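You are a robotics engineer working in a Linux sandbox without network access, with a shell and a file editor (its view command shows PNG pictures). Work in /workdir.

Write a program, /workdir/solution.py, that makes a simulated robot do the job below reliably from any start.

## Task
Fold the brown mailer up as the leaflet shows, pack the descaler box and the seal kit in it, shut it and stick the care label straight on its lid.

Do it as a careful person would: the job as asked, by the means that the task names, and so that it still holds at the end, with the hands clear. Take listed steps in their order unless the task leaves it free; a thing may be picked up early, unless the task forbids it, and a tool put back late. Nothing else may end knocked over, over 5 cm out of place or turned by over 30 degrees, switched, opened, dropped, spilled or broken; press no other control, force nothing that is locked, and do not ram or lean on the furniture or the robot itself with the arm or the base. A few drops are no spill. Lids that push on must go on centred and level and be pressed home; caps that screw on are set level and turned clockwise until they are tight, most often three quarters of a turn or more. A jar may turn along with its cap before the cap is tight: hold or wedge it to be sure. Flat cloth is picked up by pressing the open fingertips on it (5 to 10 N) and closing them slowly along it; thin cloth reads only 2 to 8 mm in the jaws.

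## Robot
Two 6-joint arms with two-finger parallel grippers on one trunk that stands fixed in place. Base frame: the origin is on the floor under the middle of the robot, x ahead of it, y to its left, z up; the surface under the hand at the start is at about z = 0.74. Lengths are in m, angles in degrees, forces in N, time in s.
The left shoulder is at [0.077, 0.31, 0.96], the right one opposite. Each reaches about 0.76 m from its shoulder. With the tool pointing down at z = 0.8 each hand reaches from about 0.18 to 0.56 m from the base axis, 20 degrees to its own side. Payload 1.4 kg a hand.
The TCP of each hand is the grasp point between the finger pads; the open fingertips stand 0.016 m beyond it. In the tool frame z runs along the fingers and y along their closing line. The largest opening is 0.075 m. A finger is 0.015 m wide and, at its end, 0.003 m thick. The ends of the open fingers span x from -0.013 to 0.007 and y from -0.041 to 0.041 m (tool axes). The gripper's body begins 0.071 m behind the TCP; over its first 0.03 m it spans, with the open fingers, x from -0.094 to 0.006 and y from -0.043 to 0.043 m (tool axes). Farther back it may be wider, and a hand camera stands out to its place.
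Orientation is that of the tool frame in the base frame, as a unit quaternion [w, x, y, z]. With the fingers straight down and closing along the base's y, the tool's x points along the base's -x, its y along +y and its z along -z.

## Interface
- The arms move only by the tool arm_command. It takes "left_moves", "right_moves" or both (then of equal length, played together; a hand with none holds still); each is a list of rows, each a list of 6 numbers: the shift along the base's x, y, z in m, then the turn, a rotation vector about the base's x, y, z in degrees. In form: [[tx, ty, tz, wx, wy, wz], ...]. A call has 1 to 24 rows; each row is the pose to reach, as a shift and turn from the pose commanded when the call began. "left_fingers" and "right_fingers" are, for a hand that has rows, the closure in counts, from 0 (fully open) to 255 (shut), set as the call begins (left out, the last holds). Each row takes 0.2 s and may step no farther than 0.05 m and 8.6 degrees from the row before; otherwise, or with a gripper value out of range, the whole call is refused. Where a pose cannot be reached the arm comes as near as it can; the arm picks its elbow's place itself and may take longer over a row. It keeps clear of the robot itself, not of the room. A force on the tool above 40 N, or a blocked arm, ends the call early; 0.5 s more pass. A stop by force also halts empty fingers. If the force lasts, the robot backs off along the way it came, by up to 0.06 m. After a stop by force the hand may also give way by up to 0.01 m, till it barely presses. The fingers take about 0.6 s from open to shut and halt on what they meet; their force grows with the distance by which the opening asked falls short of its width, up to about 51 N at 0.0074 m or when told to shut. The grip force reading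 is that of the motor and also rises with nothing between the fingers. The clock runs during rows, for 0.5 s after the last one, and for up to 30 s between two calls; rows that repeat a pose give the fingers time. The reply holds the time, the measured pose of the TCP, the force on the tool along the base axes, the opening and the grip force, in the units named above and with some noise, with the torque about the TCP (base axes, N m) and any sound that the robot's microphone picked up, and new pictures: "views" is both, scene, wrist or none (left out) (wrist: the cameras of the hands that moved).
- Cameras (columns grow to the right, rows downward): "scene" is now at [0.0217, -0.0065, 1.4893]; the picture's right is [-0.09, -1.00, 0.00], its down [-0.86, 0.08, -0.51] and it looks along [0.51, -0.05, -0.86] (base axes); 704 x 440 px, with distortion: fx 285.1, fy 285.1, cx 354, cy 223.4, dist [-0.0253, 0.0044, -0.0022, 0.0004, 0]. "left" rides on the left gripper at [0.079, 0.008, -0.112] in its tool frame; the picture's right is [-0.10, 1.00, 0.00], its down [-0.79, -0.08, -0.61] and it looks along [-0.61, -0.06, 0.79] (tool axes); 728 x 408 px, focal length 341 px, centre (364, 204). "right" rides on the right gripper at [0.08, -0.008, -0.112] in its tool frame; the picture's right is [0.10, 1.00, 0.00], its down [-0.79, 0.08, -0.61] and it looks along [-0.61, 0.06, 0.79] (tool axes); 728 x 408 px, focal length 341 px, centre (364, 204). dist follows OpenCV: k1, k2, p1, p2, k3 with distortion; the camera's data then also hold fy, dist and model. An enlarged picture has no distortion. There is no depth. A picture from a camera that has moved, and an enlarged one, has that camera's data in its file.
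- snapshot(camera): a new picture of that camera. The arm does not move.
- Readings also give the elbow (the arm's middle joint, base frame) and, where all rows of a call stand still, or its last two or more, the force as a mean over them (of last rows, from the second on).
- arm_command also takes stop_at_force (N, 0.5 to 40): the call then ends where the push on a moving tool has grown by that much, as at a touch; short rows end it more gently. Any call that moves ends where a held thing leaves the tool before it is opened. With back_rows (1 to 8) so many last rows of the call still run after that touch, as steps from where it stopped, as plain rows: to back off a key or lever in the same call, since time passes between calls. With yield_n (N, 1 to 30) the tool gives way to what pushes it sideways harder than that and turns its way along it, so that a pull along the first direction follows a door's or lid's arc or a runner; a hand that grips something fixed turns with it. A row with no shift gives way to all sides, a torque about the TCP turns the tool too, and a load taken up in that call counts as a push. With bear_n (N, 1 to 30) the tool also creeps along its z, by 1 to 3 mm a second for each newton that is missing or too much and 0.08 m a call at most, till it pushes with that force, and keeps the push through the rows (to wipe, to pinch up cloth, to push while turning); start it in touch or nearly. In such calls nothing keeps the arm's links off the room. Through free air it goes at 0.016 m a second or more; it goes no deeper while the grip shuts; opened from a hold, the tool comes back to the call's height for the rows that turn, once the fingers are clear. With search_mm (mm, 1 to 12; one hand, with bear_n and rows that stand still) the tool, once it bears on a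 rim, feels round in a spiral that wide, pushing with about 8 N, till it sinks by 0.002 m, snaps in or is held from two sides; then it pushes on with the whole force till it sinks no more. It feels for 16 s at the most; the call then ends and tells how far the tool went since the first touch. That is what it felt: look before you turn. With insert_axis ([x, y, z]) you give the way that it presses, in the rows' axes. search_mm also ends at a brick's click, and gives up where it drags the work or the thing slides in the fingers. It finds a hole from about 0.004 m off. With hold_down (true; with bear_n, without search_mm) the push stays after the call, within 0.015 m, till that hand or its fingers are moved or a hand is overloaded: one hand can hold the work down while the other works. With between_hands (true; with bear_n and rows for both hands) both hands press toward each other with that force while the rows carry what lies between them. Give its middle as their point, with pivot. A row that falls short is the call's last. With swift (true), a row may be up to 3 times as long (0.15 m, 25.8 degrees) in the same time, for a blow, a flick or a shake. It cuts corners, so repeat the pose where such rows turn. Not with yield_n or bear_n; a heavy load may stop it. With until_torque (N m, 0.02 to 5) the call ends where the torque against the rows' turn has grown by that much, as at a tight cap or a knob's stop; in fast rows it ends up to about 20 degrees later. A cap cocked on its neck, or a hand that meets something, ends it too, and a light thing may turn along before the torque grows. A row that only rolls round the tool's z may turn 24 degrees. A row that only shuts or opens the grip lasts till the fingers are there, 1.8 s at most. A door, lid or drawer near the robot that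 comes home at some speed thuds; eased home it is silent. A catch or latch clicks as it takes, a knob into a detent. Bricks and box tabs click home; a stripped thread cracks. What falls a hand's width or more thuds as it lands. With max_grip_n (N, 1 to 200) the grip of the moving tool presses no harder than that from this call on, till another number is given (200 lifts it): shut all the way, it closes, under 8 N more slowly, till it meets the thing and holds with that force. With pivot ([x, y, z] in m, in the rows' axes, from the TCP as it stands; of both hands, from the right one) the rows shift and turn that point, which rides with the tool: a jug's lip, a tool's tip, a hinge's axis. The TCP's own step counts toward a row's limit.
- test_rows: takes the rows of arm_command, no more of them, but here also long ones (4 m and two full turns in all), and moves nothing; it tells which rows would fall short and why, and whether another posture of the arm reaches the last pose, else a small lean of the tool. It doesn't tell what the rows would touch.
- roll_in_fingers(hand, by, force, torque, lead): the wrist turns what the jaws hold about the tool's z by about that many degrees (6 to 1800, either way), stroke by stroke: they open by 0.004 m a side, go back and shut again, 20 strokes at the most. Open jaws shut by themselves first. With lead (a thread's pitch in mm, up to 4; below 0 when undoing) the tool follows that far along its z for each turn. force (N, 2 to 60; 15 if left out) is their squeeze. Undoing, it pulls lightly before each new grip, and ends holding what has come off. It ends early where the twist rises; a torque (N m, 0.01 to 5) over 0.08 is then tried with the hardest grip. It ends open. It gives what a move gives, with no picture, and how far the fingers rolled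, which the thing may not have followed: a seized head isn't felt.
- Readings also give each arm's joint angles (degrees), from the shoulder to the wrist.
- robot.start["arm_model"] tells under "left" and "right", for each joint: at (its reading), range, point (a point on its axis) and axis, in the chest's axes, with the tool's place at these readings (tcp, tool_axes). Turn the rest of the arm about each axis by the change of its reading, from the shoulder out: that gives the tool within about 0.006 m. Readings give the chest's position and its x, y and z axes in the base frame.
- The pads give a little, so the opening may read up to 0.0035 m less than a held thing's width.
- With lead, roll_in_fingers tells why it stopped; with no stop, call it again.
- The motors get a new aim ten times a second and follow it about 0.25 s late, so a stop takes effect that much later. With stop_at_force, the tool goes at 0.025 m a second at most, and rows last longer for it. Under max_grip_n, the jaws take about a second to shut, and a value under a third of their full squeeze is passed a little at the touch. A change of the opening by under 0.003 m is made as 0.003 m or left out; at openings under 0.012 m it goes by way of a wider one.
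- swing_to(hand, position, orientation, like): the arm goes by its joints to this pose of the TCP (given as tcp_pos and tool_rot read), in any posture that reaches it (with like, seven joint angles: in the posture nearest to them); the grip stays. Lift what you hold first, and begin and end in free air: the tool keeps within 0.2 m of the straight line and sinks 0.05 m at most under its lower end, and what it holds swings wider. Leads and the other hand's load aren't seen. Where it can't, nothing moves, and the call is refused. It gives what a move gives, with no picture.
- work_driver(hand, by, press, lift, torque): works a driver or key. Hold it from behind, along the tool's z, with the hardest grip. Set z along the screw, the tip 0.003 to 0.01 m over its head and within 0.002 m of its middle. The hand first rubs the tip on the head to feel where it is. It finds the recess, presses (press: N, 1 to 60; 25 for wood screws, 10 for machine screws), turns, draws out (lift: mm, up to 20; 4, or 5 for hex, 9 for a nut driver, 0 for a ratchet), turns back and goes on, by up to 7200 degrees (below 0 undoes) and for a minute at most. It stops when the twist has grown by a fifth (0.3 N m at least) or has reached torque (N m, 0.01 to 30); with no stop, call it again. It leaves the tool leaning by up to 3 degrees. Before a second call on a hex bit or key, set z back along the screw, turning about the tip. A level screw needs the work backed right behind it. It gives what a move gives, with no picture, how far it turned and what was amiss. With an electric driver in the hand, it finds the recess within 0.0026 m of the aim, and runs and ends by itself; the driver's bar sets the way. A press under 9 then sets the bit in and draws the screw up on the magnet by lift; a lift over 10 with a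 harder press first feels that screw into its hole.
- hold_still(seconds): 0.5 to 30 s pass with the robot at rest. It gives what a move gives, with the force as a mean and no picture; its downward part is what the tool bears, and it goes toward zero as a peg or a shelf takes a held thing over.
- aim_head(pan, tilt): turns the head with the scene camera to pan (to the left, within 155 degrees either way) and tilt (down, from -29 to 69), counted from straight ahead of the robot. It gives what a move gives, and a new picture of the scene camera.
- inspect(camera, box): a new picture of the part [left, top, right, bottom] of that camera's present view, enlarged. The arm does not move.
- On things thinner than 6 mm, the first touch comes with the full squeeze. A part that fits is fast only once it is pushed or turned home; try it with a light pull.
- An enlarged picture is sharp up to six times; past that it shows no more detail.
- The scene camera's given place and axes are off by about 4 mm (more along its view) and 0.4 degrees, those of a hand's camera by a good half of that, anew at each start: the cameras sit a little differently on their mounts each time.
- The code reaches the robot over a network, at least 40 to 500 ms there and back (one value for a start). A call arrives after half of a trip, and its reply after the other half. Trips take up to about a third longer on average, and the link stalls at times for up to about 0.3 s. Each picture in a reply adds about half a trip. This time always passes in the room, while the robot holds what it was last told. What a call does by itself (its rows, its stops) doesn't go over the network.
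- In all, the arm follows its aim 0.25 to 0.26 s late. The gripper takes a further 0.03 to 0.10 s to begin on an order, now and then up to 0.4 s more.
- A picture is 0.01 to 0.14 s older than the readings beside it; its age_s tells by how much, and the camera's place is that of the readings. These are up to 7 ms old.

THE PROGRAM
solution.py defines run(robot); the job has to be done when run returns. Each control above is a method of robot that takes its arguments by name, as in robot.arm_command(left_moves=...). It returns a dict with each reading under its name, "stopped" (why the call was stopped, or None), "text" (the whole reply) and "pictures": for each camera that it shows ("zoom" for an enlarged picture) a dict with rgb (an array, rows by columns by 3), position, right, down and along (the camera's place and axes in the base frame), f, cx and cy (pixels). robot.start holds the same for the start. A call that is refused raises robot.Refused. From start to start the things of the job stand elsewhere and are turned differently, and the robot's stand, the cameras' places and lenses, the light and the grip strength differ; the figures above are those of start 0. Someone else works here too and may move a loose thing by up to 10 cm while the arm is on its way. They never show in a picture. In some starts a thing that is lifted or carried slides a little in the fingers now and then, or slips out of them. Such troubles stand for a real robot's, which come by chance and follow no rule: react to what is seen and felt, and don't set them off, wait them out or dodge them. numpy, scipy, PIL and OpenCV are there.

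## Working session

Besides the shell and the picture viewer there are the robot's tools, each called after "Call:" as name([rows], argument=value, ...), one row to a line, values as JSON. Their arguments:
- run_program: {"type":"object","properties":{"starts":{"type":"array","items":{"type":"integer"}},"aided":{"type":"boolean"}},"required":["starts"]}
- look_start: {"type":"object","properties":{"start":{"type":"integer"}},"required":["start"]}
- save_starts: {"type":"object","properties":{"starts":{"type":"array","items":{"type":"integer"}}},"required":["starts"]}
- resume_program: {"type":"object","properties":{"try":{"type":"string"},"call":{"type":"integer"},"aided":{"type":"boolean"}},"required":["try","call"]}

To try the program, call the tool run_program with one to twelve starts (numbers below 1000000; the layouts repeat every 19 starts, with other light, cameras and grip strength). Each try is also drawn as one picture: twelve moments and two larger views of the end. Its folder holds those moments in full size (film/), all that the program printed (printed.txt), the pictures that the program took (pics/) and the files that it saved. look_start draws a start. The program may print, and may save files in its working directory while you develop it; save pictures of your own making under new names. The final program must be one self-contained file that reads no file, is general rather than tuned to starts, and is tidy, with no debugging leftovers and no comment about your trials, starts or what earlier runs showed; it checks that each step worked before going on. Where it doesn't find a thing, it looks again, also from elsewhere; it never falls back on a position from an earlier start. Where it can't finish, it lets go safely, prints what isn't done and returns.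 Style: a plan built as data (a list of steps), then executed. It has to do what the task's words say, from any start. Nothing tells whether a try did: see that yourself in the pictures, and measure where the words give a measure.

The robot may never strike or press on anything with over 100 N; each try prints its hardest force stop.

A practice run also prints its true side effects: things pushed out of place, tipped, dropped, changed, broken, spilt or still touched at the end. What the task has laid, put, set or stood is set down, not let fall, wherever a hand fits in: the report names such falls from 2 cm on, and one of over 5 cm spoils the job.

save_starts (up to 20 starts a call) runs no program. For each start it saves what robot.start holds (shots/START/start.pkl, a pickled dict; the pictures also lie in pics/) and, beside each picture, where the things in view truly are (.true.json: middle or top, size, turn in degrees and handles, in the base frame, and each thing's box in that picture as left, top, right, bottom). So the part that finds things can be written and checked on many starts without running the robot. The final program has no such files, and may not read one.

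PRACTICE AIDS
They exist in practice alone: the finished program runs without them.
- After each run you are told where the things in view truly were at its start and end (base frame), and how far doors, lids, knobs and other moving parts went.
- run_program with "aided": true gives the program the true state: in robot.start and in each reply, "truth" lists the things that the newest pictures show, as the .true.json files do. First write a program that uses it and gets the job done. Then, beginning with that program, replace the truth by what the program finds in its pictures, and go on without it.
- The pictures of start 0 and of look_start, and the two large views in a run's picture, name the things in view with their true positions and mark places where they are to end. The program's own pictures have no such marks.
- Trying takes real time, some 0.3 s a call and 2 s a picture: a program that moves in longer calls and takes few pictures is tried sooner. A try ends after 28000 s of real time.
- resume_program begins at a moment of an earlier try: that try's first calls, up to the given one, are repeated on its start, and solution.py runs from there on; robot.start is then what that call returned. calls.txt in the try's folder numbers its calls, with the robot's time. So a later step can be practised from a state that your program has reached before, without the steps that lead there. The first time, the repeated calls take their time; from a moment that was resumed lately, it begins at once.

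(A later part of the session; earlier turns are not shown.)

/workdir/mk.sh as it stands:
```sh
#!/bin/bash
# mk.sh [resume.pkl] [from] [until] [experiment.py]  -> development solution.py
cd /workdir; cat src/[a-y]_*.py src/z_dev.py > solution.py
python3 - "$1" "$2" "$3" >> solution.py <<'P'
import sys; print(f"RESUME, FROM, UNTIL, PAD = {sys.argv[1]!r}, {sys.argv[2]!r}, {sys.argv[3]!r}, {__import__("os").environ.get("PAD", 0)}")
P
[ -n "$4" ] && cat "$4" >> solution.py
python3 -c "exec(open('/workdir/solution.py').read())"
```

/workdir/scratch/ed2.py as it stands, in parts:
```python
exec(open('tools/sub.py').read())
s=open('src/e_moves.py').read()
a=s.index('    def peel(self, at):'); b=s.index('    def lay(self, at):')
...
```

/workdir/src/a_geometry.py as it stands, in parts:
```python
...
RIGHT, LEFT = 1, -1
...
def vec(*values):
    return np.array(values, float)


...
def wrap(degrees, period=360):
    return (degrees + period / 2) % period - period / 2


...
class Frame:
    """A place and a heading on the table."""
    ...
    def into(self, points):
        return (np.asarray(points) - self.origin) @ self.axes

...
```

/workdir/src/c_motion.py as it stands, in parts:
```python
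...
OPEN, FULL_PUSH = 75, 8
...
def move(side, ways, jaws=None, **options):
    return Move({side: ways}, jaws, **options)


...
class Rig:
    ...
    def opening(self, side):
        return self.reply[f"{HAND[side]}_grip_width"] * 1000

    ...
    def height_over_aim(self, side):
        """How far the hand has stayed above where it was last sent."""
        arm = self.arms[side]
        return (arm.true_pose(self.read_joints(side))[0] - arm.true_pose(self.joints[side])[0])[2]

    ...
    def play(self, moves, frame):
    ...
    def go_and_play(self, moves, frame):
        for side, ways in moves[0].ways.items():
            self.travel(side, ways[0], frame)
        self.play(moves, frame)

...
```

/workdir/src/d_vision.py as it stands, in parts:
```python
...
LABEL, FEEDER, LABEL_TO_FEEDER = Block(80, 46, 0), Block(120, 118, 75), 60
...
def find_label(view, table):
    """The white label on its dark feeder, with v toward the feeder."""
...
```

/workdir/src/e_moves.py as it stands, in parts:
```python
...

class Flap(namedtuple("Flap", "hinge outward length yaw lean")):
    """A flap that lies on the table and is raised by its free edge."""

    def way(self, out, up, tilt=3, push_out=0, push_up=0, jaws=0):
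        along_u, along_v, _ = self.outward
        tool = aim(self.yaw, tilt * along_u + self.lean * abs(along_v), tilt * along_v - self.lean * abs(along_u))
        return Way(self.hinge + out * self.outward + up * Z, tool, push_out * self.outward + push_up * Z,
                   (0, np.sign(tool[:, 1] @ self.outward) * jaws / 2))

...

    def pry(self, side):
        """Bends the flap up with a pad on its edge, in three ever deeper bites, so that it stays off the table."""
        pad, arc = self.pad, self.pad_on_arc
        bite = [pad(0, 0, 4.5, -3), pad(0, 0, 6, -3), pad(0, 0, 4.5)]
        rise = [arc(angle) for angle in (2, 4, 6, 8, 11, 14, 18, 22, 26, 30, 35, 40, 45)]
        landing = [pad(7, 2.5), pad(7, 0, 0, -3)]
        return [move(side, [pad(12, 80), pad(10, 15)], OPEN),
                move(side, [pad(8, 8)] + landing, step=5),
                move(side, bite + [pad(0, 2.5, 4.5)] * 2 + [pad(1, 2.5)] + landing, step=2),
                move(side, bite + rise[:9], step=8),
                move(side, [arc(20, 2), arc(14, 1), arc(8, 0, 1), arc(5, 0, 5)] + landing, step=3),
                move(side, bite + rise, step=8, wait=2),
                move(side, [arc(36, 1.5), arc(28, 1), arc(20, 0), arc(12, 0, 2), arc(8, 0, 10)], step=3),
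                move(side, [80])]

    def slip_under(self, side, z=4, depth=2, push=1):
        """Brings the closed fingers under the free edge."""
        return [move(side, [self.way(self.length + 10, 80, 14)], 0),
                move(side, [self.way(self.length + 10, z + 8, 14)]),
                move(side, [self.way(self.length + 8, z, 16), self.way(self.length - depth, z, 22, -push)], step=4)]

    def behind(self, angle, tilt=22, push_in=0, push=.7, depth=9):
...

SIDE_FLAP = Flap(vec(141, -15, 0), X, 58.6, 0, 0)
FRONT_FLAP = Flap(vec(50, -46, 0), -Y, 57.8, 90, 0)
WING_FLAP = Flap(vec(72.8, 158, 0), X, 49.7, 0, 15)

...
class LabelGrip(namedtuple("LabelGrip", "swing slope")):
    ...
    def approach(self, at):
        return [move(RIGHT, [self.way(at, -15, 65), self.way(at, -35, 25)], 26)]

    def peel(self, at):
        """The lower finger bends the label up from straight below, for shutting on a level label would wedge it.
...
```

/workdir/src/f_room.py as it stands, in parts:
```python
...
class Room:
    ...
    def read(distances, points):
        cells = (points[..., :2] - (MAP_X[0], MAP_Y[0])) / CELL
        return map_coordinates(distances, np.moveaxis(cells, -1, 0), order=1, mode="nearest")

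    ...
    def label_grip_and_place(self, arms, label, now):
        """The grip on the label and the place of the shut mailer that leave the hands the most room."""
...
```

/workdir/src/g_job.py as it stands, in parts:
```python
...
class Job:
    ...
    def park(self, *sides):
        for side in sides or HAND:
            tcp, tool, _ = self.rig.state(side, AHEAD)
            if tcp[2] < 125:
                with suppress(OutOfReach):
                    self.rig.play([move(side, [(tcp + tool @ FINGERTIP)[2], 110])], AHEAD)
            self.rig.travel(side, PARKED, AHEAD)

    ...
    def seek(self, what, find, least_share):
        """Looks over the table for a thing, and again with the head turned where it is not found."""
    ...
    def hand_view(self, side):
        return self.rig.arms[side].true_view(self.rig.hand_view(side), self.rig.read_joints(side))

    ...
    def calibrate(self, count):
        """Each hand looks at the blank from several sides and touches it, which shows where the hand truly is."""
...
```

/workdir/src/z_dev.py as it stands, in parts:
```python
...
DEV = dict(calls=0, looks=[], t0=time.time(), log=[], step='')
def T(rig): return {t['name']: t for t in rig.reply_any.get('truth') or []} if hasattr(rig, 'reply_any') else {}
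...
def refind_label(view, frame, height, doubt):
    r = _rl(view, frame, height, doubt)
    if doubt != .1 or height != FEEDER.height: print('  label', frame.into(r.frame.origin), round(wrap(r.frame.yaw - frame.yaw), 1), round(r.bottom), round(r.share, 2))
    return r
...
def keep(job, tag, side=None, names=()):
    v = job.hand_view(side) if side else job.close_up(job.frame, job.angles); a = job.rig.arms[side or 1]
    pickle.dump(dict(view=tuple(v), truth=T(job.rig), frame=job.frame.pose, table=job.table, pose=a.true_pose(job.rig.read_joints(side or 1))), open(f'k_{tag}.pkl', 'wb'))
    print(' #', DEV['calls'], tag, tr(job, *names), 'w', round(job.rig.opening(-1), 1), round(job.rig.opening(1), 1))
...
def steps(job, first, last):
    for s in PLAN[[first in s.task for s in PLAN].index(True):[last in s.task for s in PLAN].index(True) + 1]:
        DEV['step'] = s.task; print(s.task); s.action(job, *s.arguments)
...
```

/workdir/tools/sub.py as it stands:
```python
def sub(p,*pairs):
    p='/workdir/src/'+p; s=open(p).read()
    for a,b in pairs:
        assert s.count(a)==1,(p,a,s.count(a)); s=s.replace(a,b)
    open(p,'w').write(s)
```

Call:
run_program(starts=[408,409,401,304,318,410], aided=true)

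```text
start 408: the program ran to its end; ended at 615 s after 280 calls; force stops 0; side effects: cs box is still touched; picture: runs/119_start408/film.png
truly, at the start (base frame, m): brown mailer middle [0.472, -0.019, 0.741], turned 130.0 degrees; descaler box middle [0.483, 0.251, 0.757], turned 53.0 degrees; brown mailer inside top [0.469, -0.022, 0.742], turned 130.0 degrees; seal kit middle [0.414, 0.298, 0.757], turned 58.0 degrees; care label middle [0.521, -0.323, 0.815], turned -98.0 degrees; brown mailer right lid wing middle [0.298, -0.044, 0.741], turned to 0.0 degrees (shut 90.0, open 0.0); brown mailer tuck flap middle [0.304, -0.161, 0.741], turned to -0.0 degrees (shut 90.0, open 0.0); brown mailer lid middle [0.358, -0.115, 0.741], turned to -0.0 degrees (shut 90.0, open 0.0); brown mailer right back ear middle [0.353, 0.009, 0.741], turned to 0.0 degrees (shut 90.0, open 0.0); brown mailer back wall middle [0.415, -0.068, 0.741], turned to -0.0 degrees (shut 90.0, open 0.0); brown mailer left lid wing middle [0.419, -0.187, 0.741], turned to 0.0 degrees (shut 90.0, open 0.0); brown mailer right outer wall middle [0.401, 0.065, 0.741], turned to -0.0 degrees (shut 90.0, open 0.0); brown mailer right wall top middle [0.381, 0.089, 0.741], turned to -0.0 degrees (shut 90.0, open 0.0); brown mailer left back ear middle [0.48, -0.141, 0.741], turned to 0.0 degrees (shut 90.0, open 0.0); brown mailer right inner wall middle [0.361, 0.112, 0.741], turned to -0.0 degrees (shut 90.0, open 0.0); care set board middle [0.449, 0.274, 0.744], turned 56.0 degrees
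truly, at the end (base frame, m): brown mailer middle [0.413, -0.023, 0.741], turned -81.0 degrees; descaler box middle [0.483, 0.251, 0.757], turned 53.0 degrees; brown mailer inside top [0.417, -0.022, 0.742], turned -81.0 degrees; seal kit middle [0.414, 0.298, 0.757], turned 58.0 degrees; care label middle [0.521, -0.323, 0.815], turned -98.0 degrees; brown mailer left outer wall middle [0.396, 0.086, 0.741], turned to 0.1 degrees (shut 90.0, open 0.0); brown mailer right front ear middle [0.357, -0.131, 0.741], turned to 0.8 degrees (shut 90.0, open 0.0); brown mailer front wall middle [0.34, -0.034, 0.741], turned to 0.0 degrees (shut 90.0, open 0.0); brown mailer left back ear middle [0.47, 0.086, 0.741], turned to 0.4 degrees (shut 90.0, open 0.0); brown mailer back wall middle [0.488, -0.011, 0.741], turned to 0.2 degrees (shut 90.0, open 0.0); brown mailer left wall top middle [0.391, 0.117, 0.741], turned to 0.1 degrees (shut 90.0, open 0.0); brown mailer left front ear middle [0.326, 0.063, 0.741], turned to 0.1 degrees (shut 90.0, open 0.0); brown mailer right outer wall middle [0.431, -0.131, 0.741], turned to 0.5 degrees (shut 90.0, open 0.0); brown mailer left inner wall middle [0.386, 0.147, 0.741], turned to -0.0 degrees (shut 90.0, open 0.0); brown mailer right wall top middle [0.436, -0.162, 0.742], turned to -0.2 degrees (shut 90.0, open 0.0); brown mailer left lid wing middle [0.546, 0.093, 0.741], turned to 0.1 degrees (shut 90.0, open 0.0)
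truly, parts that move: brown mailer right lid wing turns from 90 (shut) to 0 (open) degrees: 0 at the start, 0 to 0.2 on the way, 0.2 at the end; brown mailer tuck flap turns from 90 (shut) to 0 (open) degrees: -0 at the start, -0 to 0.2 on the way, 0.2 at the end; brown mailer lid turns from 90 (shut) to 0 (open) degrees: -0 at the start, -0 to -0 on the way, 0 at the end; brown mailer right back ear turns from 90 (shut) to 0 (open) degrees: 0 at the start, 0 to 0.7 on the way, 0.7 at the end; brown mailer back wall turns from 90 (shut) to 0 (open) degrees: -0 at the start, -0 to 0.2 on the way, 0.2 at the end; brown mailer left lid wing turns from 90 (shut) to 0 (open) degrees: 0 at the start, 0 to 0.2 on the way, 0.1 at the end; brown mailer right outer wall turns from 90 (shut) to 0 (open) degrees: -0 at the start, -0 to 0.6 on the way, 0.5 at the end; brown mailer right wall top turns from 90 (shut) to 0 (open) degrees: -0 at the start, -0.2 to 0.3 on the way, -0.2 at the end
.4 -19.9 -84.1] e[ 0.4  2.1 -0.1] s0.87 
  #235 [408.6 -20.  -84. ] e[0.6 2.  0. ] s0.94 
  #243 [409.4 -20.  -83.6] e[ 0.4  2.  -0.6] s0.85 
  #251 [411.4 -20.2 -82.4] e[ 0.4  1.8 -0.4] s0.86 
  #258 [412.4 -20.3 -81.9] e[0.4 1.7 0.1] s0.85 
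  #261 [412.3 -20.4 -81.9] e[0.3 1.6 0.1] s0.84 
  #265 [412.4 -20.4 -81.9] e[0.4 1.6 0.1] s0.85 
  #273 [413.  -20.6 -81.6] e[ 1.   2.4 -0.6] s0.83 
  #280 [413.9 -20.6 -81.1] e[ 0.9  2.4 -0.1] s0.93 
MOVED

============================================================================================================================================================================================================================================================================================================================================================================================================================================================================================================================================================================================================================================================================================================================================================================================================================================================================================================================================================================================================================================================================================================================================================================================================================================================================================================================================================================================================================================================================================================================================================================================================================================================================================================================================================================================================================================================================================================================================================================
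 DONE calls 280 real 446 sim 615.1 clicks 0 retries [] base 0,0,0 | d6 1,0,0 | l15 1,6,0 | p3 1,1,1 | p7 0,10,8 | t-2 0,0,0 | t14 1,0,0 | t8 1,1,1

start 409: the program ran to its end; ended at 662 s after 263 calls; force stops 0; side effects: cs box is still touched; picture: runs/119_start409/film.png
truly, at the start (base frame, m): brown mailer middle [0.319, -0.005, 0.741], turned -75.0 degrees; descaler box middle [0.353, 0.281, 0.757], turned -157.0 degrees; brown mailer inside top [0.323, -0.004, 0.742], turned -75.0 degrees; seal kit middle [0.389, 0.205, 0.757], turned -152.0 degrees; care label middle [0.416, -0.363, 0.815], turned -79.0 degrees; brown mailer right outer wall middle [0.348, -0.111, 0.741], turned to -0.0 degrees (shut 90.0, open 0.0); brown mailer right front ear middle [0.274, -0.119, 0.741], turned to -0.0 degrees (shut 90.0, open 0.0); brown mailer left back ear middle [0.364, 0.109, 0.741], turned to 0.0 degrees (shut 90.0, open 0.0); brown mailer right wall top middle [0.356, -0.141, 0.741], turned to -0.0 degrees (shut 90.0, open 0.0); care set board middle [0.371, 0.243, 0.744], turned -154.0 degrees; brown mailer left inner wall middle [0.274, 0.161, 0.741], turned to -0.0 degrees (shut 90.0, open 0.0); brown mailer left wall top middle [0.282, 0.132, 0.741], turned to -0.0 degrees (shut 90.0, open 0.0); brown mailer left lid wing middle [0.439, 0.125, 0.741], turned to 0.0 degrees (shut 90.0, open 0.0); brown mailer right back ear middle [0.415, -0.08, 0.741], turned to 0.0 degrees (shut 90.0, open 0.0); brown mailer right inner wall middle [0.364, -0.171, 0.741], turned to -0.0 degrees (shut 90.0, open 0.0); brown mailer front wall middle [0.247, -0.024, 0.741], turned to 0.0 degrees (shut 90.0, open 0.0)
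truly, at the end (base frame, m): brown mailer middle [0.368, -0.045, 0.741], turned -82.0 degrees; descaler box middle [0.341, 0.31, 0.757], turned -157.0 degrees; brown mailer inside top [0.372, -0.045, 0.742], turned -82.0 degrees; seal kit middle [0.377, 0.235, 0.757], turned -152.0 degrees; care label middle [0.416, -0.363, 0.815], turned -79.0 degrees; brown mailer left outer wall middle [0.352, 0.063, 0.741], turned to 0.0 degrees (shut 90.0, open 0.0); brown mailer front wall middle [0.294, -0.056, 0.742], turned to 1.1 degrees (shut 90.0, open 0.0); brown mailer right front ear middle [0.309, -0.153, 0.742], turned to 0.7 degrees (shut 90.0, open 0.0); brown mailer left back ear middle [0.426, 0.062, 0.741], turned to 0.6 degrees (shut 90.0, open 0.0); brown mailer back wall middle [0.442, -0.035, 0.741], turned to 0.1 degrees (shut 90.0, open 0.0); brown mailer left wall top middle [0.348, 0.094, 0.741], turned to 0.0 degrees (shut 90.0, open 0.0); brown mailer left front ear middle [0.281, 0.042, 0.742], turned to 0.0 degrees (shut 90.0, open 0.0); brown mailer right outer wall middle [0.383, -0.154, 0.741], turned to 0.5 degrees (shut 90.0, open 0.0); brown mailer left inner wall middle [0.344, 0.125, 0.741], turned to -0.0 degrees (shut 90.0, open 0.0); brown mailer right wall top middle [0.387, -0.185, 0.741], turned to -0.2 degrees (shut 90.0, open 0.0); brown mailer left lid wing middle [0.502, 0.068, 0.741], turned to 0.1 degrees (shut 90.0, open 0.0)
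truly, parts that move: brown mailer right outer wall turns from 90 (shut) to 0 (open) degrees: -0 at the start, -0 to 0.6 on the way, 0.5 at the end; brown mailer right front ear turns from 90 (shut) to 0 (open) degrees: -0 at the start, -0 to 0.7 on the way, 0.7 at the end; brown mailer left back ear turns from 90 (shut) to 0 (open) degrees: 0 at the start, 0 to 0.6 on the way, 0.6 at the end; brown mailer right wall top turns from 90 (shut) to 0 (open) degrees: -0 at the start, -0.2 to 0.5 on the way, -0.2 at the end; brown mailer left inner wall turns from 90 (shut) to 0 (open) degrees: -0 at the start, -0 to -0 on the way, -0 at the end; brown mailer left wall top turns from 90 (shut) to 0 (open) degrees: -0 at the start, -0 to 0.1 on the way, 0 at the end; brown mailer left lid wing turns from 90 (shut) to 0 (open) degrees: 0 at the start, 0 to 0.2 on the way, 0.1 at the end; brown mailer right back ear turns from 90 (shut) to 0 (open) degrees: 0 at the start, 0 to 0.8 on the way, 0.7 at the end
s0.91 
  #248 [368.  -42.1 -83.1] e[ 3.   2.9 -0.1] s0.96 
  #251 [368.  -42.  -83.2] e[ 3.   3.  -0.2] s0.94 
  #255 [367.9 -42.1 -83.2] e[ 2.9  2.9 -0.2] s0.96 
  #263 [370.  -42.3 -81.9] e[2.  2.7 0.1] s0.91 
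MOVED
  #49 descaler box [-12.  29.   0.] near 132 in clear the board out of the way
  #49 seal kit [-12.  30.   0.] near 50 in clear the board out of the way
  #49 care set board [-12.  30.   0.] near 93 in clear the board out of the way

============================================================================================================================================================================================================================================================================================================================================================================================================================================================================================================================================================================================================================================================================================================================================================================================================================================================================================================================================================================================================================================================================================================================================================================================================================================================================================================================================================================================================================================================================================================================================================================================================================================================================================================================================================================================================================================================================================================================================================================
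 DONE calls 263 real 460 sim 661.0 clicks 0 retries [] base 0,1,0 | d6 0,0,0 | l15 1,8,1 | p3 1,0,1 | p7 11,0,1 | t-2 0,0,0 | t14 0,1,1 | t8 0,1,0

start 401: the program ran to its end; ended at 574 s after 227 calls; force stops 0; side effects: cs box is still touched; picture: runs/119_start401/film.png
truly, at the start (base frame, m): brown mailer middle [0.33, -0.107, 0.741], turned -94.0 degrees; descaler box middle [0.275, 0.246, 0.757], turned -111.0 degrees; brown mailer inside top [0.334, -0.107, 0.742], turned -94.0 degrees; seal kit middle [0.355, 0.22, 0.757], turned -106.0 degrees; care label middle [0.321, -0.427, 0.815], turned -99.0 degrees; brown mailer right outer wall middle [0.323, -0.217, 0.741], turned to -0.0 degrees (shut 90.0, open 0.0); brown mailer right wall top middle [0.32, -0.248, 0.741], turned to -0.0 degrees (shut 90.0, open 0.0); brown mailer left front ear middle [0.264, -0.004, 0.741], turned to -0.0 degrees (shut 90.0, open 0.0); brown mailer right inner wall middle [0.318, -0.278, 0.741], turned to -0.0 degrees (shut 90.0, open 0.0); brown mailer right back ear middle [0.396, -0.21, 0.741], turned to 0.0 degrees (shut 90.0, open 0.0); brown mailer left wall top middle [0.34, 0.034, 0.741], turned to -0.0 degrees (shut 90.0, open 0.0); brown mailer left inner wall middle [0.342, 0.065, 0.741], turned to -0.0 degrees (shut 90.0, open 0.0); brown mailer right front ear middle [0.25, -0.2, 0.741], turned to -0.0 degrees (shut 90.0, open 0.0); brown mailer left outer wall middle [0.338, 0.003, 0.741], turned to -0.0 degrees (shut 90.0, open 0.0); brown mailer back wall middle [0.405, -0.112, 0.741], turned to -0.0 degrees (shut 90.0, open 0.0); brown mailer front wall middle [0.256, -0.102, 0.741], turned to 0.0 degrees (shut 90.0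, open 0.0)
truly, at the end (base frame, m): brown mailer middle [0.407, -0.085, 0.741], turned -84.0 degrees; descaler box middle [0.275, 0.246, 0.757], turned -111.0 degrees; brown mailer inside top [0.411, -0.085, 0.742], turned -84.0 degrees; seal kit middle [0.355, 0.22, 0.757], turned -106.0 degrees; care label middle [0.321, -0.427, 0.815], turned -99.0 degrees; brown mailer left outer wall middle [0.394, 0.024, 0.741], turned to 0.0 degrees (shut 90.0, open 0.0); brown mailer front wall middle [0.333, -0.094, 0.741], turned to 0.0 degrees (shut 90.0, open 0.0); brown mailer right front ear middle [0.345, -0.191, 0.741], turned to 0.0 degrees (shut 90.0, open 0.0); brown mailer left back ear middle [0.468, 0.021, 0.741], turned to 0.3 degrees (shut 90.0, open 0.0); brown mailer back wall middle [0.481, -0.077, 0.741], turned to 0.1 degrees (shut 90.0, open 0.0); brown mailer left wall top middle [0.391, 0.055, 0.741], turned to 0.1 degrees (shut 90.0, open 0.0); brown mailer left front ear middle [0.323, 0.004, 0.741], turned to 0.1 degrees (shut 90.0, open 0.0); brown mailer right outer wall middle [0.419, -0.195, 0.741], turned to 0.7 degrees (shut 90.0, open 0.0); brown mailer left inner wall middle [0.387, 0.085, 0.741], turned to -0.0 degrees (shut 90.0, open 0.0); brown mailer right wall top middle [0.423, -0.226, 0.742], turned to -0.2 degrees (shut 90.0, open 0.0); brown mailer left lid wing middle [0.544, 0.025, 0.741], turned to 0.0 degrees (shut 90.0, open 0.0)
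truly, parts that move: brown mailer right outer wall turns from 90 (shut) to 0 (open) degrees: -0 at the start, -0 to 0.7 on the way, 0.7 at the end; brown mailer right wall top turns from 90 (shut) to 0 (open) degrees: -0 at the start, -0.2 to 0.1 on the way, -0.2 at the end; brown mailer left front ear turns from 90 (shut) to 0 (open) degrees: -0 at the start, -0 to 0.1 on the way, 0.1 at the end; brown mailer right inner wall turns from 90 (shut) to 0 (open) degrees: -0 at the start, -0.2 to -0 on the way, -0.2 at the end; brown mailer right back ear turns from 90 (shut) to 0 (open) degrees: 0 at the start, 0 to 0.7 on the way, 0.7 at the end; brown mailer left wall top turns from 90 (shut) to 0 (open) degrees: -0 at the start, -0 to 0.2 on the way, 0.1 at the end; brown mailer left inner wall turns from 90 (shut) to 0 (open) degrees: -0 at the start, -0 to -0 on the way, -0 at the end; brown mailer right front ear turns from 90 (shut) to 0 (open) degrees: -0 at the start, -0 to -0 on the way, 0 at the end
[-0.8  1.2  0.1] s0.88 
  #182 [399.3 -82.3 -86.8] e[-1.7  1.7 -0.8] s0.88 
  #190 [400.  -82.6 -86.6] e[-1.   1.4 -0.6] s0.96 
  #197 [401.  -82.8 -86.1] e[-1.   1.2 -0.1] s0.93 
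  #204 [402.5 -83.1 -85.3] e[-1.5  1.9 -0.3] s0.90 
  #207 [402.4 -82.9 -85.4] e[-1.6  1.1 -0.4] s0.89 
  #211 [402.4 -83.  -85.3] e[-1.6  1.  -0.3] s0.86 
  #219 [403.  -83.4 -85.1] e[-1.   1.6 -0.1] s0.84 
  #227 [405.3 -83.9 -83.9] e[-1.7  1.1  0.1] s0.88 
MOVED

============================================================================================================================================================================================================================================================================================================================================================================================================================================================================================================================================================================================================================================================================================================================================================================================================================================================================================================================================================================================================================================================================================================================================================================================================================================================================================================================================================================================================================================================================================================================================================================================================================================================================================================================================================================================================================================================================================================================================================================
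 DONE calls 227 real 385 sim 573.0 clicks 0 retries [] base 0,0,0 | d6 0,0,0 | l15 8,0,0 | p3 1,1,0 | p7 0,1,12 | t-2 0,0(0.8),0 | t14 1,0,0 | t8 0,1,1

start 304: the program ran to its end; ended at 647 s after 283 calls; force stops 0; side effects: cs box is still touched; picture: runs/119_start304/film.png
truly, at the start (base frame, m): brown mailer middle [0.326, -0.061, 0.741], turned -56.0 degrees; descaler box middle [0.409, 0.203, 0.757], turned -75.0 degrees; brown mailer inside top [0.329, -0.058, 0.742], turned -56.0 degrees; seal kit middle [0.489, 0.228, 0.757], turned -70.0 degrees; care label middle [0.295, -0.404, 0.815], turned -91.0 degrees; brown mailer left back ear middle [0.331, 0.062, 0.741], turned to 0.0 degrees (shut 90.0, open 0.0); brown mailer left lid wing middle [0.397, 0.101, 0.741], turned to 0.0 degrees (shut 90.0, open 0.0); brown mailer left wall top middle [0.247, 0.056, 0.741], turned to -0.0 degrees (shut 90.0, open 0.0); brown mailer left outer wall middle [0.264, 0.03, 0.741], turned to -0.0 degrees (shut 90.0, open 0.0); brown mailer left inner wall middle [0.229, 0.082, 0.741], turned to -0.0 degrees (shut 90.0, open 0.0); brown mailer back wall middle [0.388, -0.019, 0.741], turned to -0.0 degrees (shut 90.0, open 0.0); brown mailer lid middle [0.449, 0.023, 0.741], turned to -0.0 degrees (shut 90.0, open 0.0); brown mailer right front ear middle [0.32, -0.183, 0.741], turned to -0.0 degrees (shut 90.0, open 0.0); brown mailer front wall middle [0.264, -0.102, 0.741], turned to 0.0 degrees (shut 90.0, open 0.0); care set board middle [0.449, 0.216, 0.744], turned -73.0 degrees; brown mailer left front ear middle [0.21, -0.02, 0.741], turned to -0.0 degrees (shut 90.0, open 0.0)
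truly, at the end (base frame, m): brown mailer middle [0.372, -0.066, 0.741], turned -85.0 degrees; descaler box middle [0.401, 0.231, 0.757], turned -76.0 degrees; brown mailer inside top [0.376, -0.066, 0.742], turned -85.0 degrees; seal kit middle [0.481, 0.256, 0.757], turned -71.0 degrees; care label middle [0.295, -0.404, 0.815], turned -91.0 degrees; brown mailer left outer wall middle [0.363, 0.043, 0.741], turned to 0.1 degrees (shut 90.0, open 0.0); brown mailer right front ear middle [0.307, -0.17, 0.742], turned to 0.0 degrees (shut 90.0, open 0.0); brown mailer front wall middle [0.297, -0.072, 0.742], turned to 1.2 degrees (shut 90.0, open 0.0); brown mailer left back ear middle [0.437, 0.038, 0.741], turned to 0.4 degrees (shut 90.0, open 0.0); brown mailer back wall middle [0.447, -0.06, 0.741], turned to 0.1 degrees (shut 90.0, open 0.0); brown mailer left wall top middle [0.36, 0.075, 0.741], turned to 0.1 degrees (shut 90.0, open 0.0); brown mailer left front ear middle [0.291, 0.026, 0.742], turned to 0.1 degrees (shut 90.0, open 0.0); brown mailer right outer wall middle [0.381, -0.176, 0.741], turned to 0.5 degrees (shut 90.0, open 0.0); brown mailer left inner wall middle [0.358, 0.105, 0.741], turned to -0.0 degrees (shut 90.0, open 0.0); brown mailer right wall top middle [0.383, -0.207, 0.742], turned to -0.1 degrees (shut 90.0, open 0.0); brown mailer left lid wing middle [0.513, 0.04, 0.741], turned to 0.1 degrees (shut 90.0, open 0.0)
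truly, parts that move: brown mailer left back ear turns from 90 (shut) to 0 (open) degrees: 0 at the start, 0 to 0.4 on the way, 0.4 at the end; brown mailer left lid wing turns from 90 (shut) to 0 (open) degrees: 0 at the start, 0 to 0.1 on the way, 0.1 at the end; brown mailer left wall top turns from 90 (shut) to 0 (open) degrees: -0 at the start, -0 to 0.1 on the way, 0.1 at the end; brown mailer left outer wall turns from 90 (shut) to 0 (open) degrees: -0 at the start, -0 to 0.2 on the way, 0.1 at the end; brown mailer left inner wall turns from 90 (shut) to 0 (open) degrees: -0 at the start, -0 to -0 on the way, -0 at the end; brown mailer back wall turns from 90 (shut) to 0 (open) degrees: -0 at the start, -0 to 0.2 on the way, 0.1 at the end; brown mailer lid turns from 90 (shut) to 0 (open) degrees: -0 at the start, -0 to -0 on the way, -0 at the end; brown mailer right front ear turns from 90 (shut) to 0 (open) degrees: -0 at the start, -0 to -0 on the way, 0 at the end
1] s0.97 
  #260 [368.6 -61.6 -88. ] e[ 0.6  3.4 -1. ] s0.85 
  #267 [369.  -61.7 -87.9] e[ 1.   4.3 -0.9] s0.92 
  #275 [371.8 -62.1 -86.3] e[ 0.8  3.9 -0.3] s0.91 
  #283 [372.8 -62.2 -85.8] e[ 0.8  3.8 -0.8] s0.91 
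MOVED
  #50 descaler box [-8. 28.  0.] near 72 in clear the board out of the way
  #50 seal kit [-8. 28.  0.] near 79 in clear the board out of the way
  #50 care set board [-8. 28.  0.] near 66 in clear the board out of the way

============================================================================================================================================================================================================================================================================================================================================================================================================================================================================================================================================================================================================================================================================================================================================================================================================================================================================================================================================================================================================================================================================================================================================================================================================================================================================================================================================================================================================================================================================================================================================================================================================================================================================================================================================================================================================================================================================================================================================================================
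 DONE calls 283 real 469 sim 647.2 clicks 0 retries [] base 0,0,0 | d6 0,0,1 | l15 0,0,1 | p3 1,1,1 | p7 0,0,0 | t-2 1(0.7),0,0 | t14 0,0,0 | t8 0,1,1

start 318: the program ran to its end; ended at 547 s after 224 calls; force stops 0; side effects: cs box is still touched; picture: runs/119_start318/film.png
truly, at the start (base frame, m): brown mailer middle [0.319, -0.082, 0.741], turned -91.0 degrees; descaler box middle [0.352, 0.183, 0.757], turned -109.0 degrees; brown mailer inside top [0.323, -0.082, 0.742], turned -91.0 degrees; seal kit middle [0.433, 0.159, 0.757], turned -104.0 degrees; care label middle [0.389, -0.513, 0.815], turned -55.0 degrees; brown mailer left inner wall middle [0.323, 0.09, 0.741], turned to -0.0 degrees (shut 90.0, open 0.0); brown mailer left wall top middle [0.322, 0.06, 0.741], turned to -0.0 degrees (shut 90.0, open 0.0); brown mailer right inner wall middle [0.316, -0.253, 0.741], turned to -0.0 degrees (shut 90.0, open 0.0); brown mailer left outer wall middle [0.321, 0.028, 0.741], turned to -0.0 degrees (shut 90.0, open 0.0); brown mailer right wall top middle [0.316, -0.223, 0.741], turned to -0.0 degrees (shut 90.0, open 0.0); care set board middle [0.392, 0.171, 0.744], turned -107.0 degrees; brown mailer right outer wall middle [0.317, -0.192, 0.741], turned to -0.0 degrees (shut 90.0, open 0.0); brown mailer right back ear middle [0.39, -0.181, 0.741], turned to 0.0 degrees (shut 90.0, open 0.0); brown mailer left front ear middle [0.248, 0.018, 0.741], turned to -0.0 degrees (shut 90.0, open 0.0); brown mailer left back ear middle [0.394, 0.015, 0.741], turned to 0.0 degrees (shut 90.0, open 0.0); brown mailer right lid wing middle [0.467, -0.178, 0.741], turned to 0.0 degrees (shut 90.0, open 0.0)
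truly, at the end (base frame, m): brown mailer middle [0.376, -0.128, 0.741], turned -89.0 degrees; descaler box middle [0.352, 0.183, 0.757], turned -109.0 degrees; brown mailer inside top [0.38, -0.128, 0.742], turned -89.0 degrees; seal kit middle [0.433, 0.159, 0.757], turned -104.0 degrees; brown mailer left outer wall middle [0.375, -0.018, 0.741], turned to 0.3 degrees (shut 90.0, open 0.0); brown mailer right front ear middle [0.303, -0.227, 0.742], turned to 0.0 degrees (shut 90.0, open 0.0); brown mailer front wall middle [0.301, -0.129, 0.742], turned to 1.2 degrees (shut 90.0, open 0.0); brown mailer left back ear middle [0.448, -0.029, 0.741], turned to 0.6 degrees (shut 90.0, open 0.0); brown mailer back wall middle [0.451, -0.128, 0.741], turned to 0.1 degrees (shut 90.0, open 0.0); brown mailer left wall top middle [0.374, 0.013, 0.741], turned to 0.1 degrees (shut 90.0, open 0.0); brown mailer left front ear middle [0.302, -0.031, 0.742], turned to 0.1 degrees (shut 90.0, open 0.0); brown mailer right outer wall middle [0.377, -0.238, 0.741], turned to 0.5 degrees (shut 90.0, open 0.0); brown mailer left inner wall middle [0.374, 0.044, 0.741], turned to 0.0 degrees (shut 90.0, open 0.0); brown mailer right wall top middle [0.377, -0.269, 0.741], turned to -0.2 degrees (shut 90.0, open 0.0); brown mailer left lid wing middle [0.524, -0.033, 0.741], turned to 0.0 degrees (shut 90.0, open 0.0); brown mailer lid middle [0.524, -0.127, 0.741], turned to -0.1 degrees (shut 90.0, open 0.0)
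truly, parts that move: brown mailer left inner wall turns from 90 (shut) to 0 (open) degrees: -0 at the start, -0 to -0 on the way, 0 at the end; brown mailer left wall top turns from 90 (shut) to 0 (open) degrees: -0 at the start, -0 to 0.1 on the way, 0.1 at the end; brown mailer right inner wall turns from 90 (shut) to 0 (open) degrees: -0 at the start, -0.2 to -0 on the way, -0.2 at the end; brown mailer left outer wall turns from 90 (shut) to 0 (open) degrees: -0 at the start, -0 to 0.3 on the way, 0.3 at the end; brown mailer right wall top turns from 90 (shut) to 0 (open) degrees: -0 at the start, -0.2 to 0.1 on the way, -0.2 at the end; brown mailer right outer wall turns from 90 (shut) to 0 (open) degrees: -0 at the start, -0 to 0.7 on the way, 0.5 at the end; brown mailer right back ear turns from 90 (shut) to 0 (open) degrees: 0 at the start, 0 to 0.7 on the way, 0.7 at the end; brown mailer left front ear turns from 90 (shut) to 0 (open) degrees: -0 at the start, -0 to 0.1 on the way, 0.1 at the end
92 
  #180 [ 372.2 -128.3  -92. ] e[ 2.2 -1.3  0. ] s0.92 
  #187 [ 372.6 -128.4  -91.8] e[ 1.6 -1.4  0.2] s0.97 
  #195 [ 375.  -128.8  -90.5] e[ 2.  -0.8  0.5] s0.89 
  #202 [ 376.  -128.9  -90.1] e[ 2.  -0.9 -0.1] s0.92 
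  #210 [ 376.9 -129.1  -89.6] e[ 1.9 -1.1  0.4] s0.90 
  #213 [ 376.7 -129.   -89.7] e[ 1.7 -1.   0.3] s0.91 
  #217 [ 376.6 -129.   -89.6] e[ 1.6 -1.   0.4] s0.88 
  #224 [ 377.6 -129.1  -89.3] e[ 1.6 -1.1 -0.3] s0.96 
MOVED

============================================================================================================================================================================================================================================================================================================================================================================================================================================================================================================================================================================================================================================================================================================================================================================================================================================================================================================================================================================================================================================================================================================================================================================================================================================================================================================================================================================================================================================================================================================================================================================================================================================================================================================================================================================================================================================================================================================================================================================
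 DONE calls 224 real 385 sim 547.0 clicks 0 retries [] base 0,0,1 | d6 0,0,0 | l15 7,7,7 | p3 1,1,1 | p7 10,9,10 | t-2 0,0,0 | t14 1,0,1 | t8 0,0,0

start 410: the program ran to its end; ended at 687 s after 301 calls; force stops 0; side effects: cs box is still touched; picture: runs/119_start410/film.png
truly, at the start (base frame, m): brown mailer middle [0.279, 0.106, 0.741], turned -106.0 degrees; descaler box middle [0.337, 0.342, 0.758], turned -89.0 degrees; brown mailer inside top [0.283, 0.105, 0.742], turned -106.0 degrees; seal kit middle [0.421, 0.347, 0.758], turned -84.0 degrees; care label middle [0.308, -0.315, 0.815], turned -71.0 degrees; brown mailer right outer wall middle [0.249, 0.001, 0.741], turned to -0.0 degrees (shut 90.0, open 0.0); brown mailer right wall top middle [0.241, -0.03, 0.741], turned to -0.0 degrees (shut 90.0, open 0.0); brown mailer right back ear middle [0.323, -0.008, 0.741], turned to -0.0 degrees (shut 90.0, open 0.0); brown mailer right inner wall middle [0.232, -0.059, 0.741], turned to -0.0 degrees (shut 90.0, open 0.0); brown mailer right front ear middle [0.182, 0.032, 0.741], turned to 0.0 degrees (shut 90.0, open 0.0); brown mailer left inner wall middle [0.326, 0.272, 0.741], turned to -0.0 degrees (shut 90.0, open 0.0); brown mailer right lid wing middle [0.397, -0.025, 0.741], turned to -0.0 degrees (shut 90.0, open 0.0); brown mailer back wall middle [0.352, 0.086, 0.741], turned to -0.0 degrees (shut 90.0, open 0.0); brown mailer left wall top middle [0.318, 0.242, 0.741], turned to -0.1 degrees (shut 90.0, open 0.0); brown mailer left outer wall middle [0.309, 0.212, 0.741], turned to 0.0 degrees (shut 90.0, open 0.0); care set board middle [0.379, 0.344, 0.745], turned -87.0 degrees
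truly, at the end (base frame, m): brown mailer middle [0.341, 0.035, 0.741], turned -102.0 degrees; descaler box middle [0.336, 0.367, 0.757], turned -90.0 degrees; brown mailer inside top [0.345, 0.034, 0.742], turned -102.0 degrees; seal kit middle [0.42, 0.372, 0.757], turned -85.0 degrees; brown mailer left outer wall middle [0.364, 0.143, 0.741], turned to 0.2 degrees (shut 90.0, open 0.0); brown mailer right front ear middle [0.248, -0.045, 0.741], turned to 0.6 degrees (shut 90.0, open 0.0); brown mailer front wall middle [0.268, 0.051, 0.741], turned to 0.0 degrees (shut 90.0, open 0.0); brown mailer left back ear middle [0.433, 0.115, 0.741], turned to 0.3 degrees (shut 90.0, open 0.0); brown mailer back wall middle [0.414, 0.019, 0.741], turned to 0.1 degrees (shut 90.0, open 0.0); brown mailer left wall top middle [0.371, 0.173, 0.741], turned to 0.2 degrees (shut 90.0, open 0.0); brown mailer left front ear middle [0.29, 0.147, 0.741], turned to 0.0 degrees (shut 90.0, open 0.0); brown mailer right outer wall middle [0.317, -0.072, 0.741], turned to 0.4 degrees (shut 90.0, open 0.0); brown mailer left inner wall middle [0.378, 0.203, 0.741], turned to -0.0 degrees (shut 90.0, open 0.0); brown mailer right wall top middle [0.31, -0.103, 0.741], turned to 0.1 degrees (shut 90.0, open 0.0); brown mailer left lid wing middle [0.507, 0.095, 0.741], turned to 0.1 degrees (shut 90.0, open 0.0); brown mailer lid middle [0.486, 0.003, 0.741], turned to -0.0 degrees (shut 90.0, open 0.0)
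truly, parts that move: brown mailer right outer wall turns from 90 (shut) to 0 (open) degrees: -0 at the start, -0 to 0.4 on the way, 0.4 at the end; brown mailer right wall top turns from 90 (shut) to 0 (open) degrees: -0 at the start, -0.1 to 0.2 on the way, 0.1 at the end; brown mailer right back ear turns from 90 (shut) to 0 (open) degrees: -0 at the start, -0 to 0.2 on the way, 0.1 at the end; brown mailer right inner wall turns from 90 (shut) to 0 (open) degrees: -0 at the start, -0.1 to 0.1 on the way, -0 at the end; brown mailer right front ear turns from 90 (shut) to 0 (open) degrees: 0 at the start, 0 to 0.6 on the way, 0.6 at the end; brown mailer left inner wall turns from 90 (shut) to 0 (open) degrees: -0 at the start, -0 to -0 on the way, -0 at the end; brown mailer right lid wing turns from 90 (shut) to 0 (open) degrees: -0 at the start, -0 to 0.2 on the way, 0.2 at the end; brown mailer back wall turns from 90 (shut) to 0 (open) degrees: -0 at the start, -0.1 to 0.2 on the way, 0.1 at the end

  #301 [ 343.6   32.2 -102.6] e[ 2.6 -2.8 -0.6] s0.84 
MOVED
  #52 descaler box [-1. 24. -1.] near 74 in clear the board out of the way
  #52 seal kit [-1. 25. -1.] near 76 in clear the board out of the way
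  #52 care set board [-1. 25. -1.] near 65 in clear the board out of the way
  #232 brown mailer [-17.  -4.   0.] near 105 in bring the hands to the blank
  #267 brown mailer [2. 9. 0.] near 105 in bring the hands to the blank

============================================================================================================================================================================================================================================================================================================================================================================================================================================================================================================================================================================================================================================================================================================================================================================================================================================================================================================================================================================================================================================================================================================================================================================================================================================================================================================================================================================================================================================================================================================================================================================================================================================================================================================================================================================================================================================================================================================================================================================
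 DONE calls 301 real 483 sim 687.4 clicks 0 retries [] base 6,6,5 | d6 1,0,6 | l15 1(0.8),1,6 | p3 0,1,7 | p7 7,7,7 | t-2 0(0.7),0(1.3),0 | t14 1,X,1,0 | t8 1,6,6
```

```bash
cd /workdir && python3 - <<'E'
exec(open('tools/sub.py').read())
s=open('src/e_moves.py').read()
a=s.index("    def pry(self, side):"); b=s.index("    def slip_under(")
s=s[:a]+'''    def pry(self, side):
        """Bends the flap up with a pad on its edge, in ever deeper bites, so that it stays off the table."""
        def bite(push):
            return [pad(0, 0, 4.5, -3), pad(0, 0, max(push, 6), -3), pad(0, 0, push)]

        def rise(push):
            return bite(push) + [arc(angle, np.interp(angle, (4, 11), (push, 4.5))) for angle in (2, 4, 6, 8, 11, 14, 18, 22, 26, 30, 35, 40, 45)]

        pad, arc = self.pad, self.pad_on_arc
        landing = [pad(7, 2.5), pad(7, 0, 0, -3)]
        nibble = bite(4.5) + [pad(0, 2.5, 4.5)] * 2 + [pad(1, 2.5)] + landing
        return [move(side, [pad(12, 80), pad(10, 15)], OPEN),
                move(side, [pad(8, 8)] + landing, step=5),
                move(side, nibble * 2, step=3),
                move(side, rise(self.bite)[:-4], step=8),
                move(side, [arc(20, 2), arc(14, 1), arc(8, 0, 1), arc(5, 0, 5)] + landing, step=3),
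                move(side, rise(self.bite), step=8, wait=2),
                move(side, [arc(36, 1.5), arc(28, 1), arc(20, 0), arc(12, 0, 2), arc(8, 0, 10)], step=3),
                move(side, [80])]

'''+s[b:]
open('src/e_moves.py','w').write(s)
sub('e_moves.py',('"hinge outward length yaw lean"','"hinge outward length yaw lean bite"'),
("X, 58.6, 0, 0)","X, 58.6, 0, 0, 6)"),("57.8, 90, 0)","57.8, 90, 0, 7)"),("49.7, 0, 15)","49.7, 0, 15, 4.5)"))
E
cat > exp/lab2.py <<'E'
def experiment(job):
    out=[]
    try:
        steps(job,'find the blank','true up'); job.calibrate(8)
        job.park()
        label = job.seek("care label", lambda view: find_label(view, job.table), .65)
        grip, place = job.room.label_grip_and_place(job.rig.arms, label, Frame(380,-20,-88))
        rig=job.rig
        rig.go_and_play(grip.approach(FEEDER.height * Z), label)
        keep(job,'a',RIGHT)
        found = refind_label(job.hand_view(RIGHT), label, FEEDER.height, 5)
        L0=T(rig)['care label']; F0=Frame(*np.array(L0['centre'][:2])*1000,L0['yaw'])
        out.append(f'{tuple(grip)}')
        ms=grip.peel(vec(0,0,found.bottom)); last=ms.pop(); w=last.ways[RIGHT]
        ms+=[last._replace(ways={RIGHT:w[:3]}),last._replace(ways={RIGHT:w[3:4]}),last._replace(ways={RIGHT:w[4:]})]
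        for i,m in enumerate(ms):
            try: rig.play([m],found.frame)
            except Trouble as e: out.append(str(e)[:60])
            t=T(rig); L=t.get('care label'); Fd=t.get('label feeder')
            if L: l=F0.into(np.array(L['centre'])*1000-(0,0,815)); out.append(f"w{rig.opening(1):.0f} h{rig.height_over_aim(1):.1f} L{l[1]:.0f},{l[2]:.0f} y{wrap(L['yaw']-F0.yaw):.0f} t{L['tilt']}"+(' FD' if Fd and (Fd['tilt'] or abs(F0.into(np.array(Fd['centre'])*1000)[1]-60)>3) else ''))
            if i in (0,1,5,6,7,8): keep(job,f'p{i}',RIGHT)
    except Exception: out.append(traceback.format_exc()[-400:])
    DEV['say']=' | '.join(out)
E
PAD=1900 ./mk.sh "" "" "" exp/lab2.py
```

```text
(no output)
```

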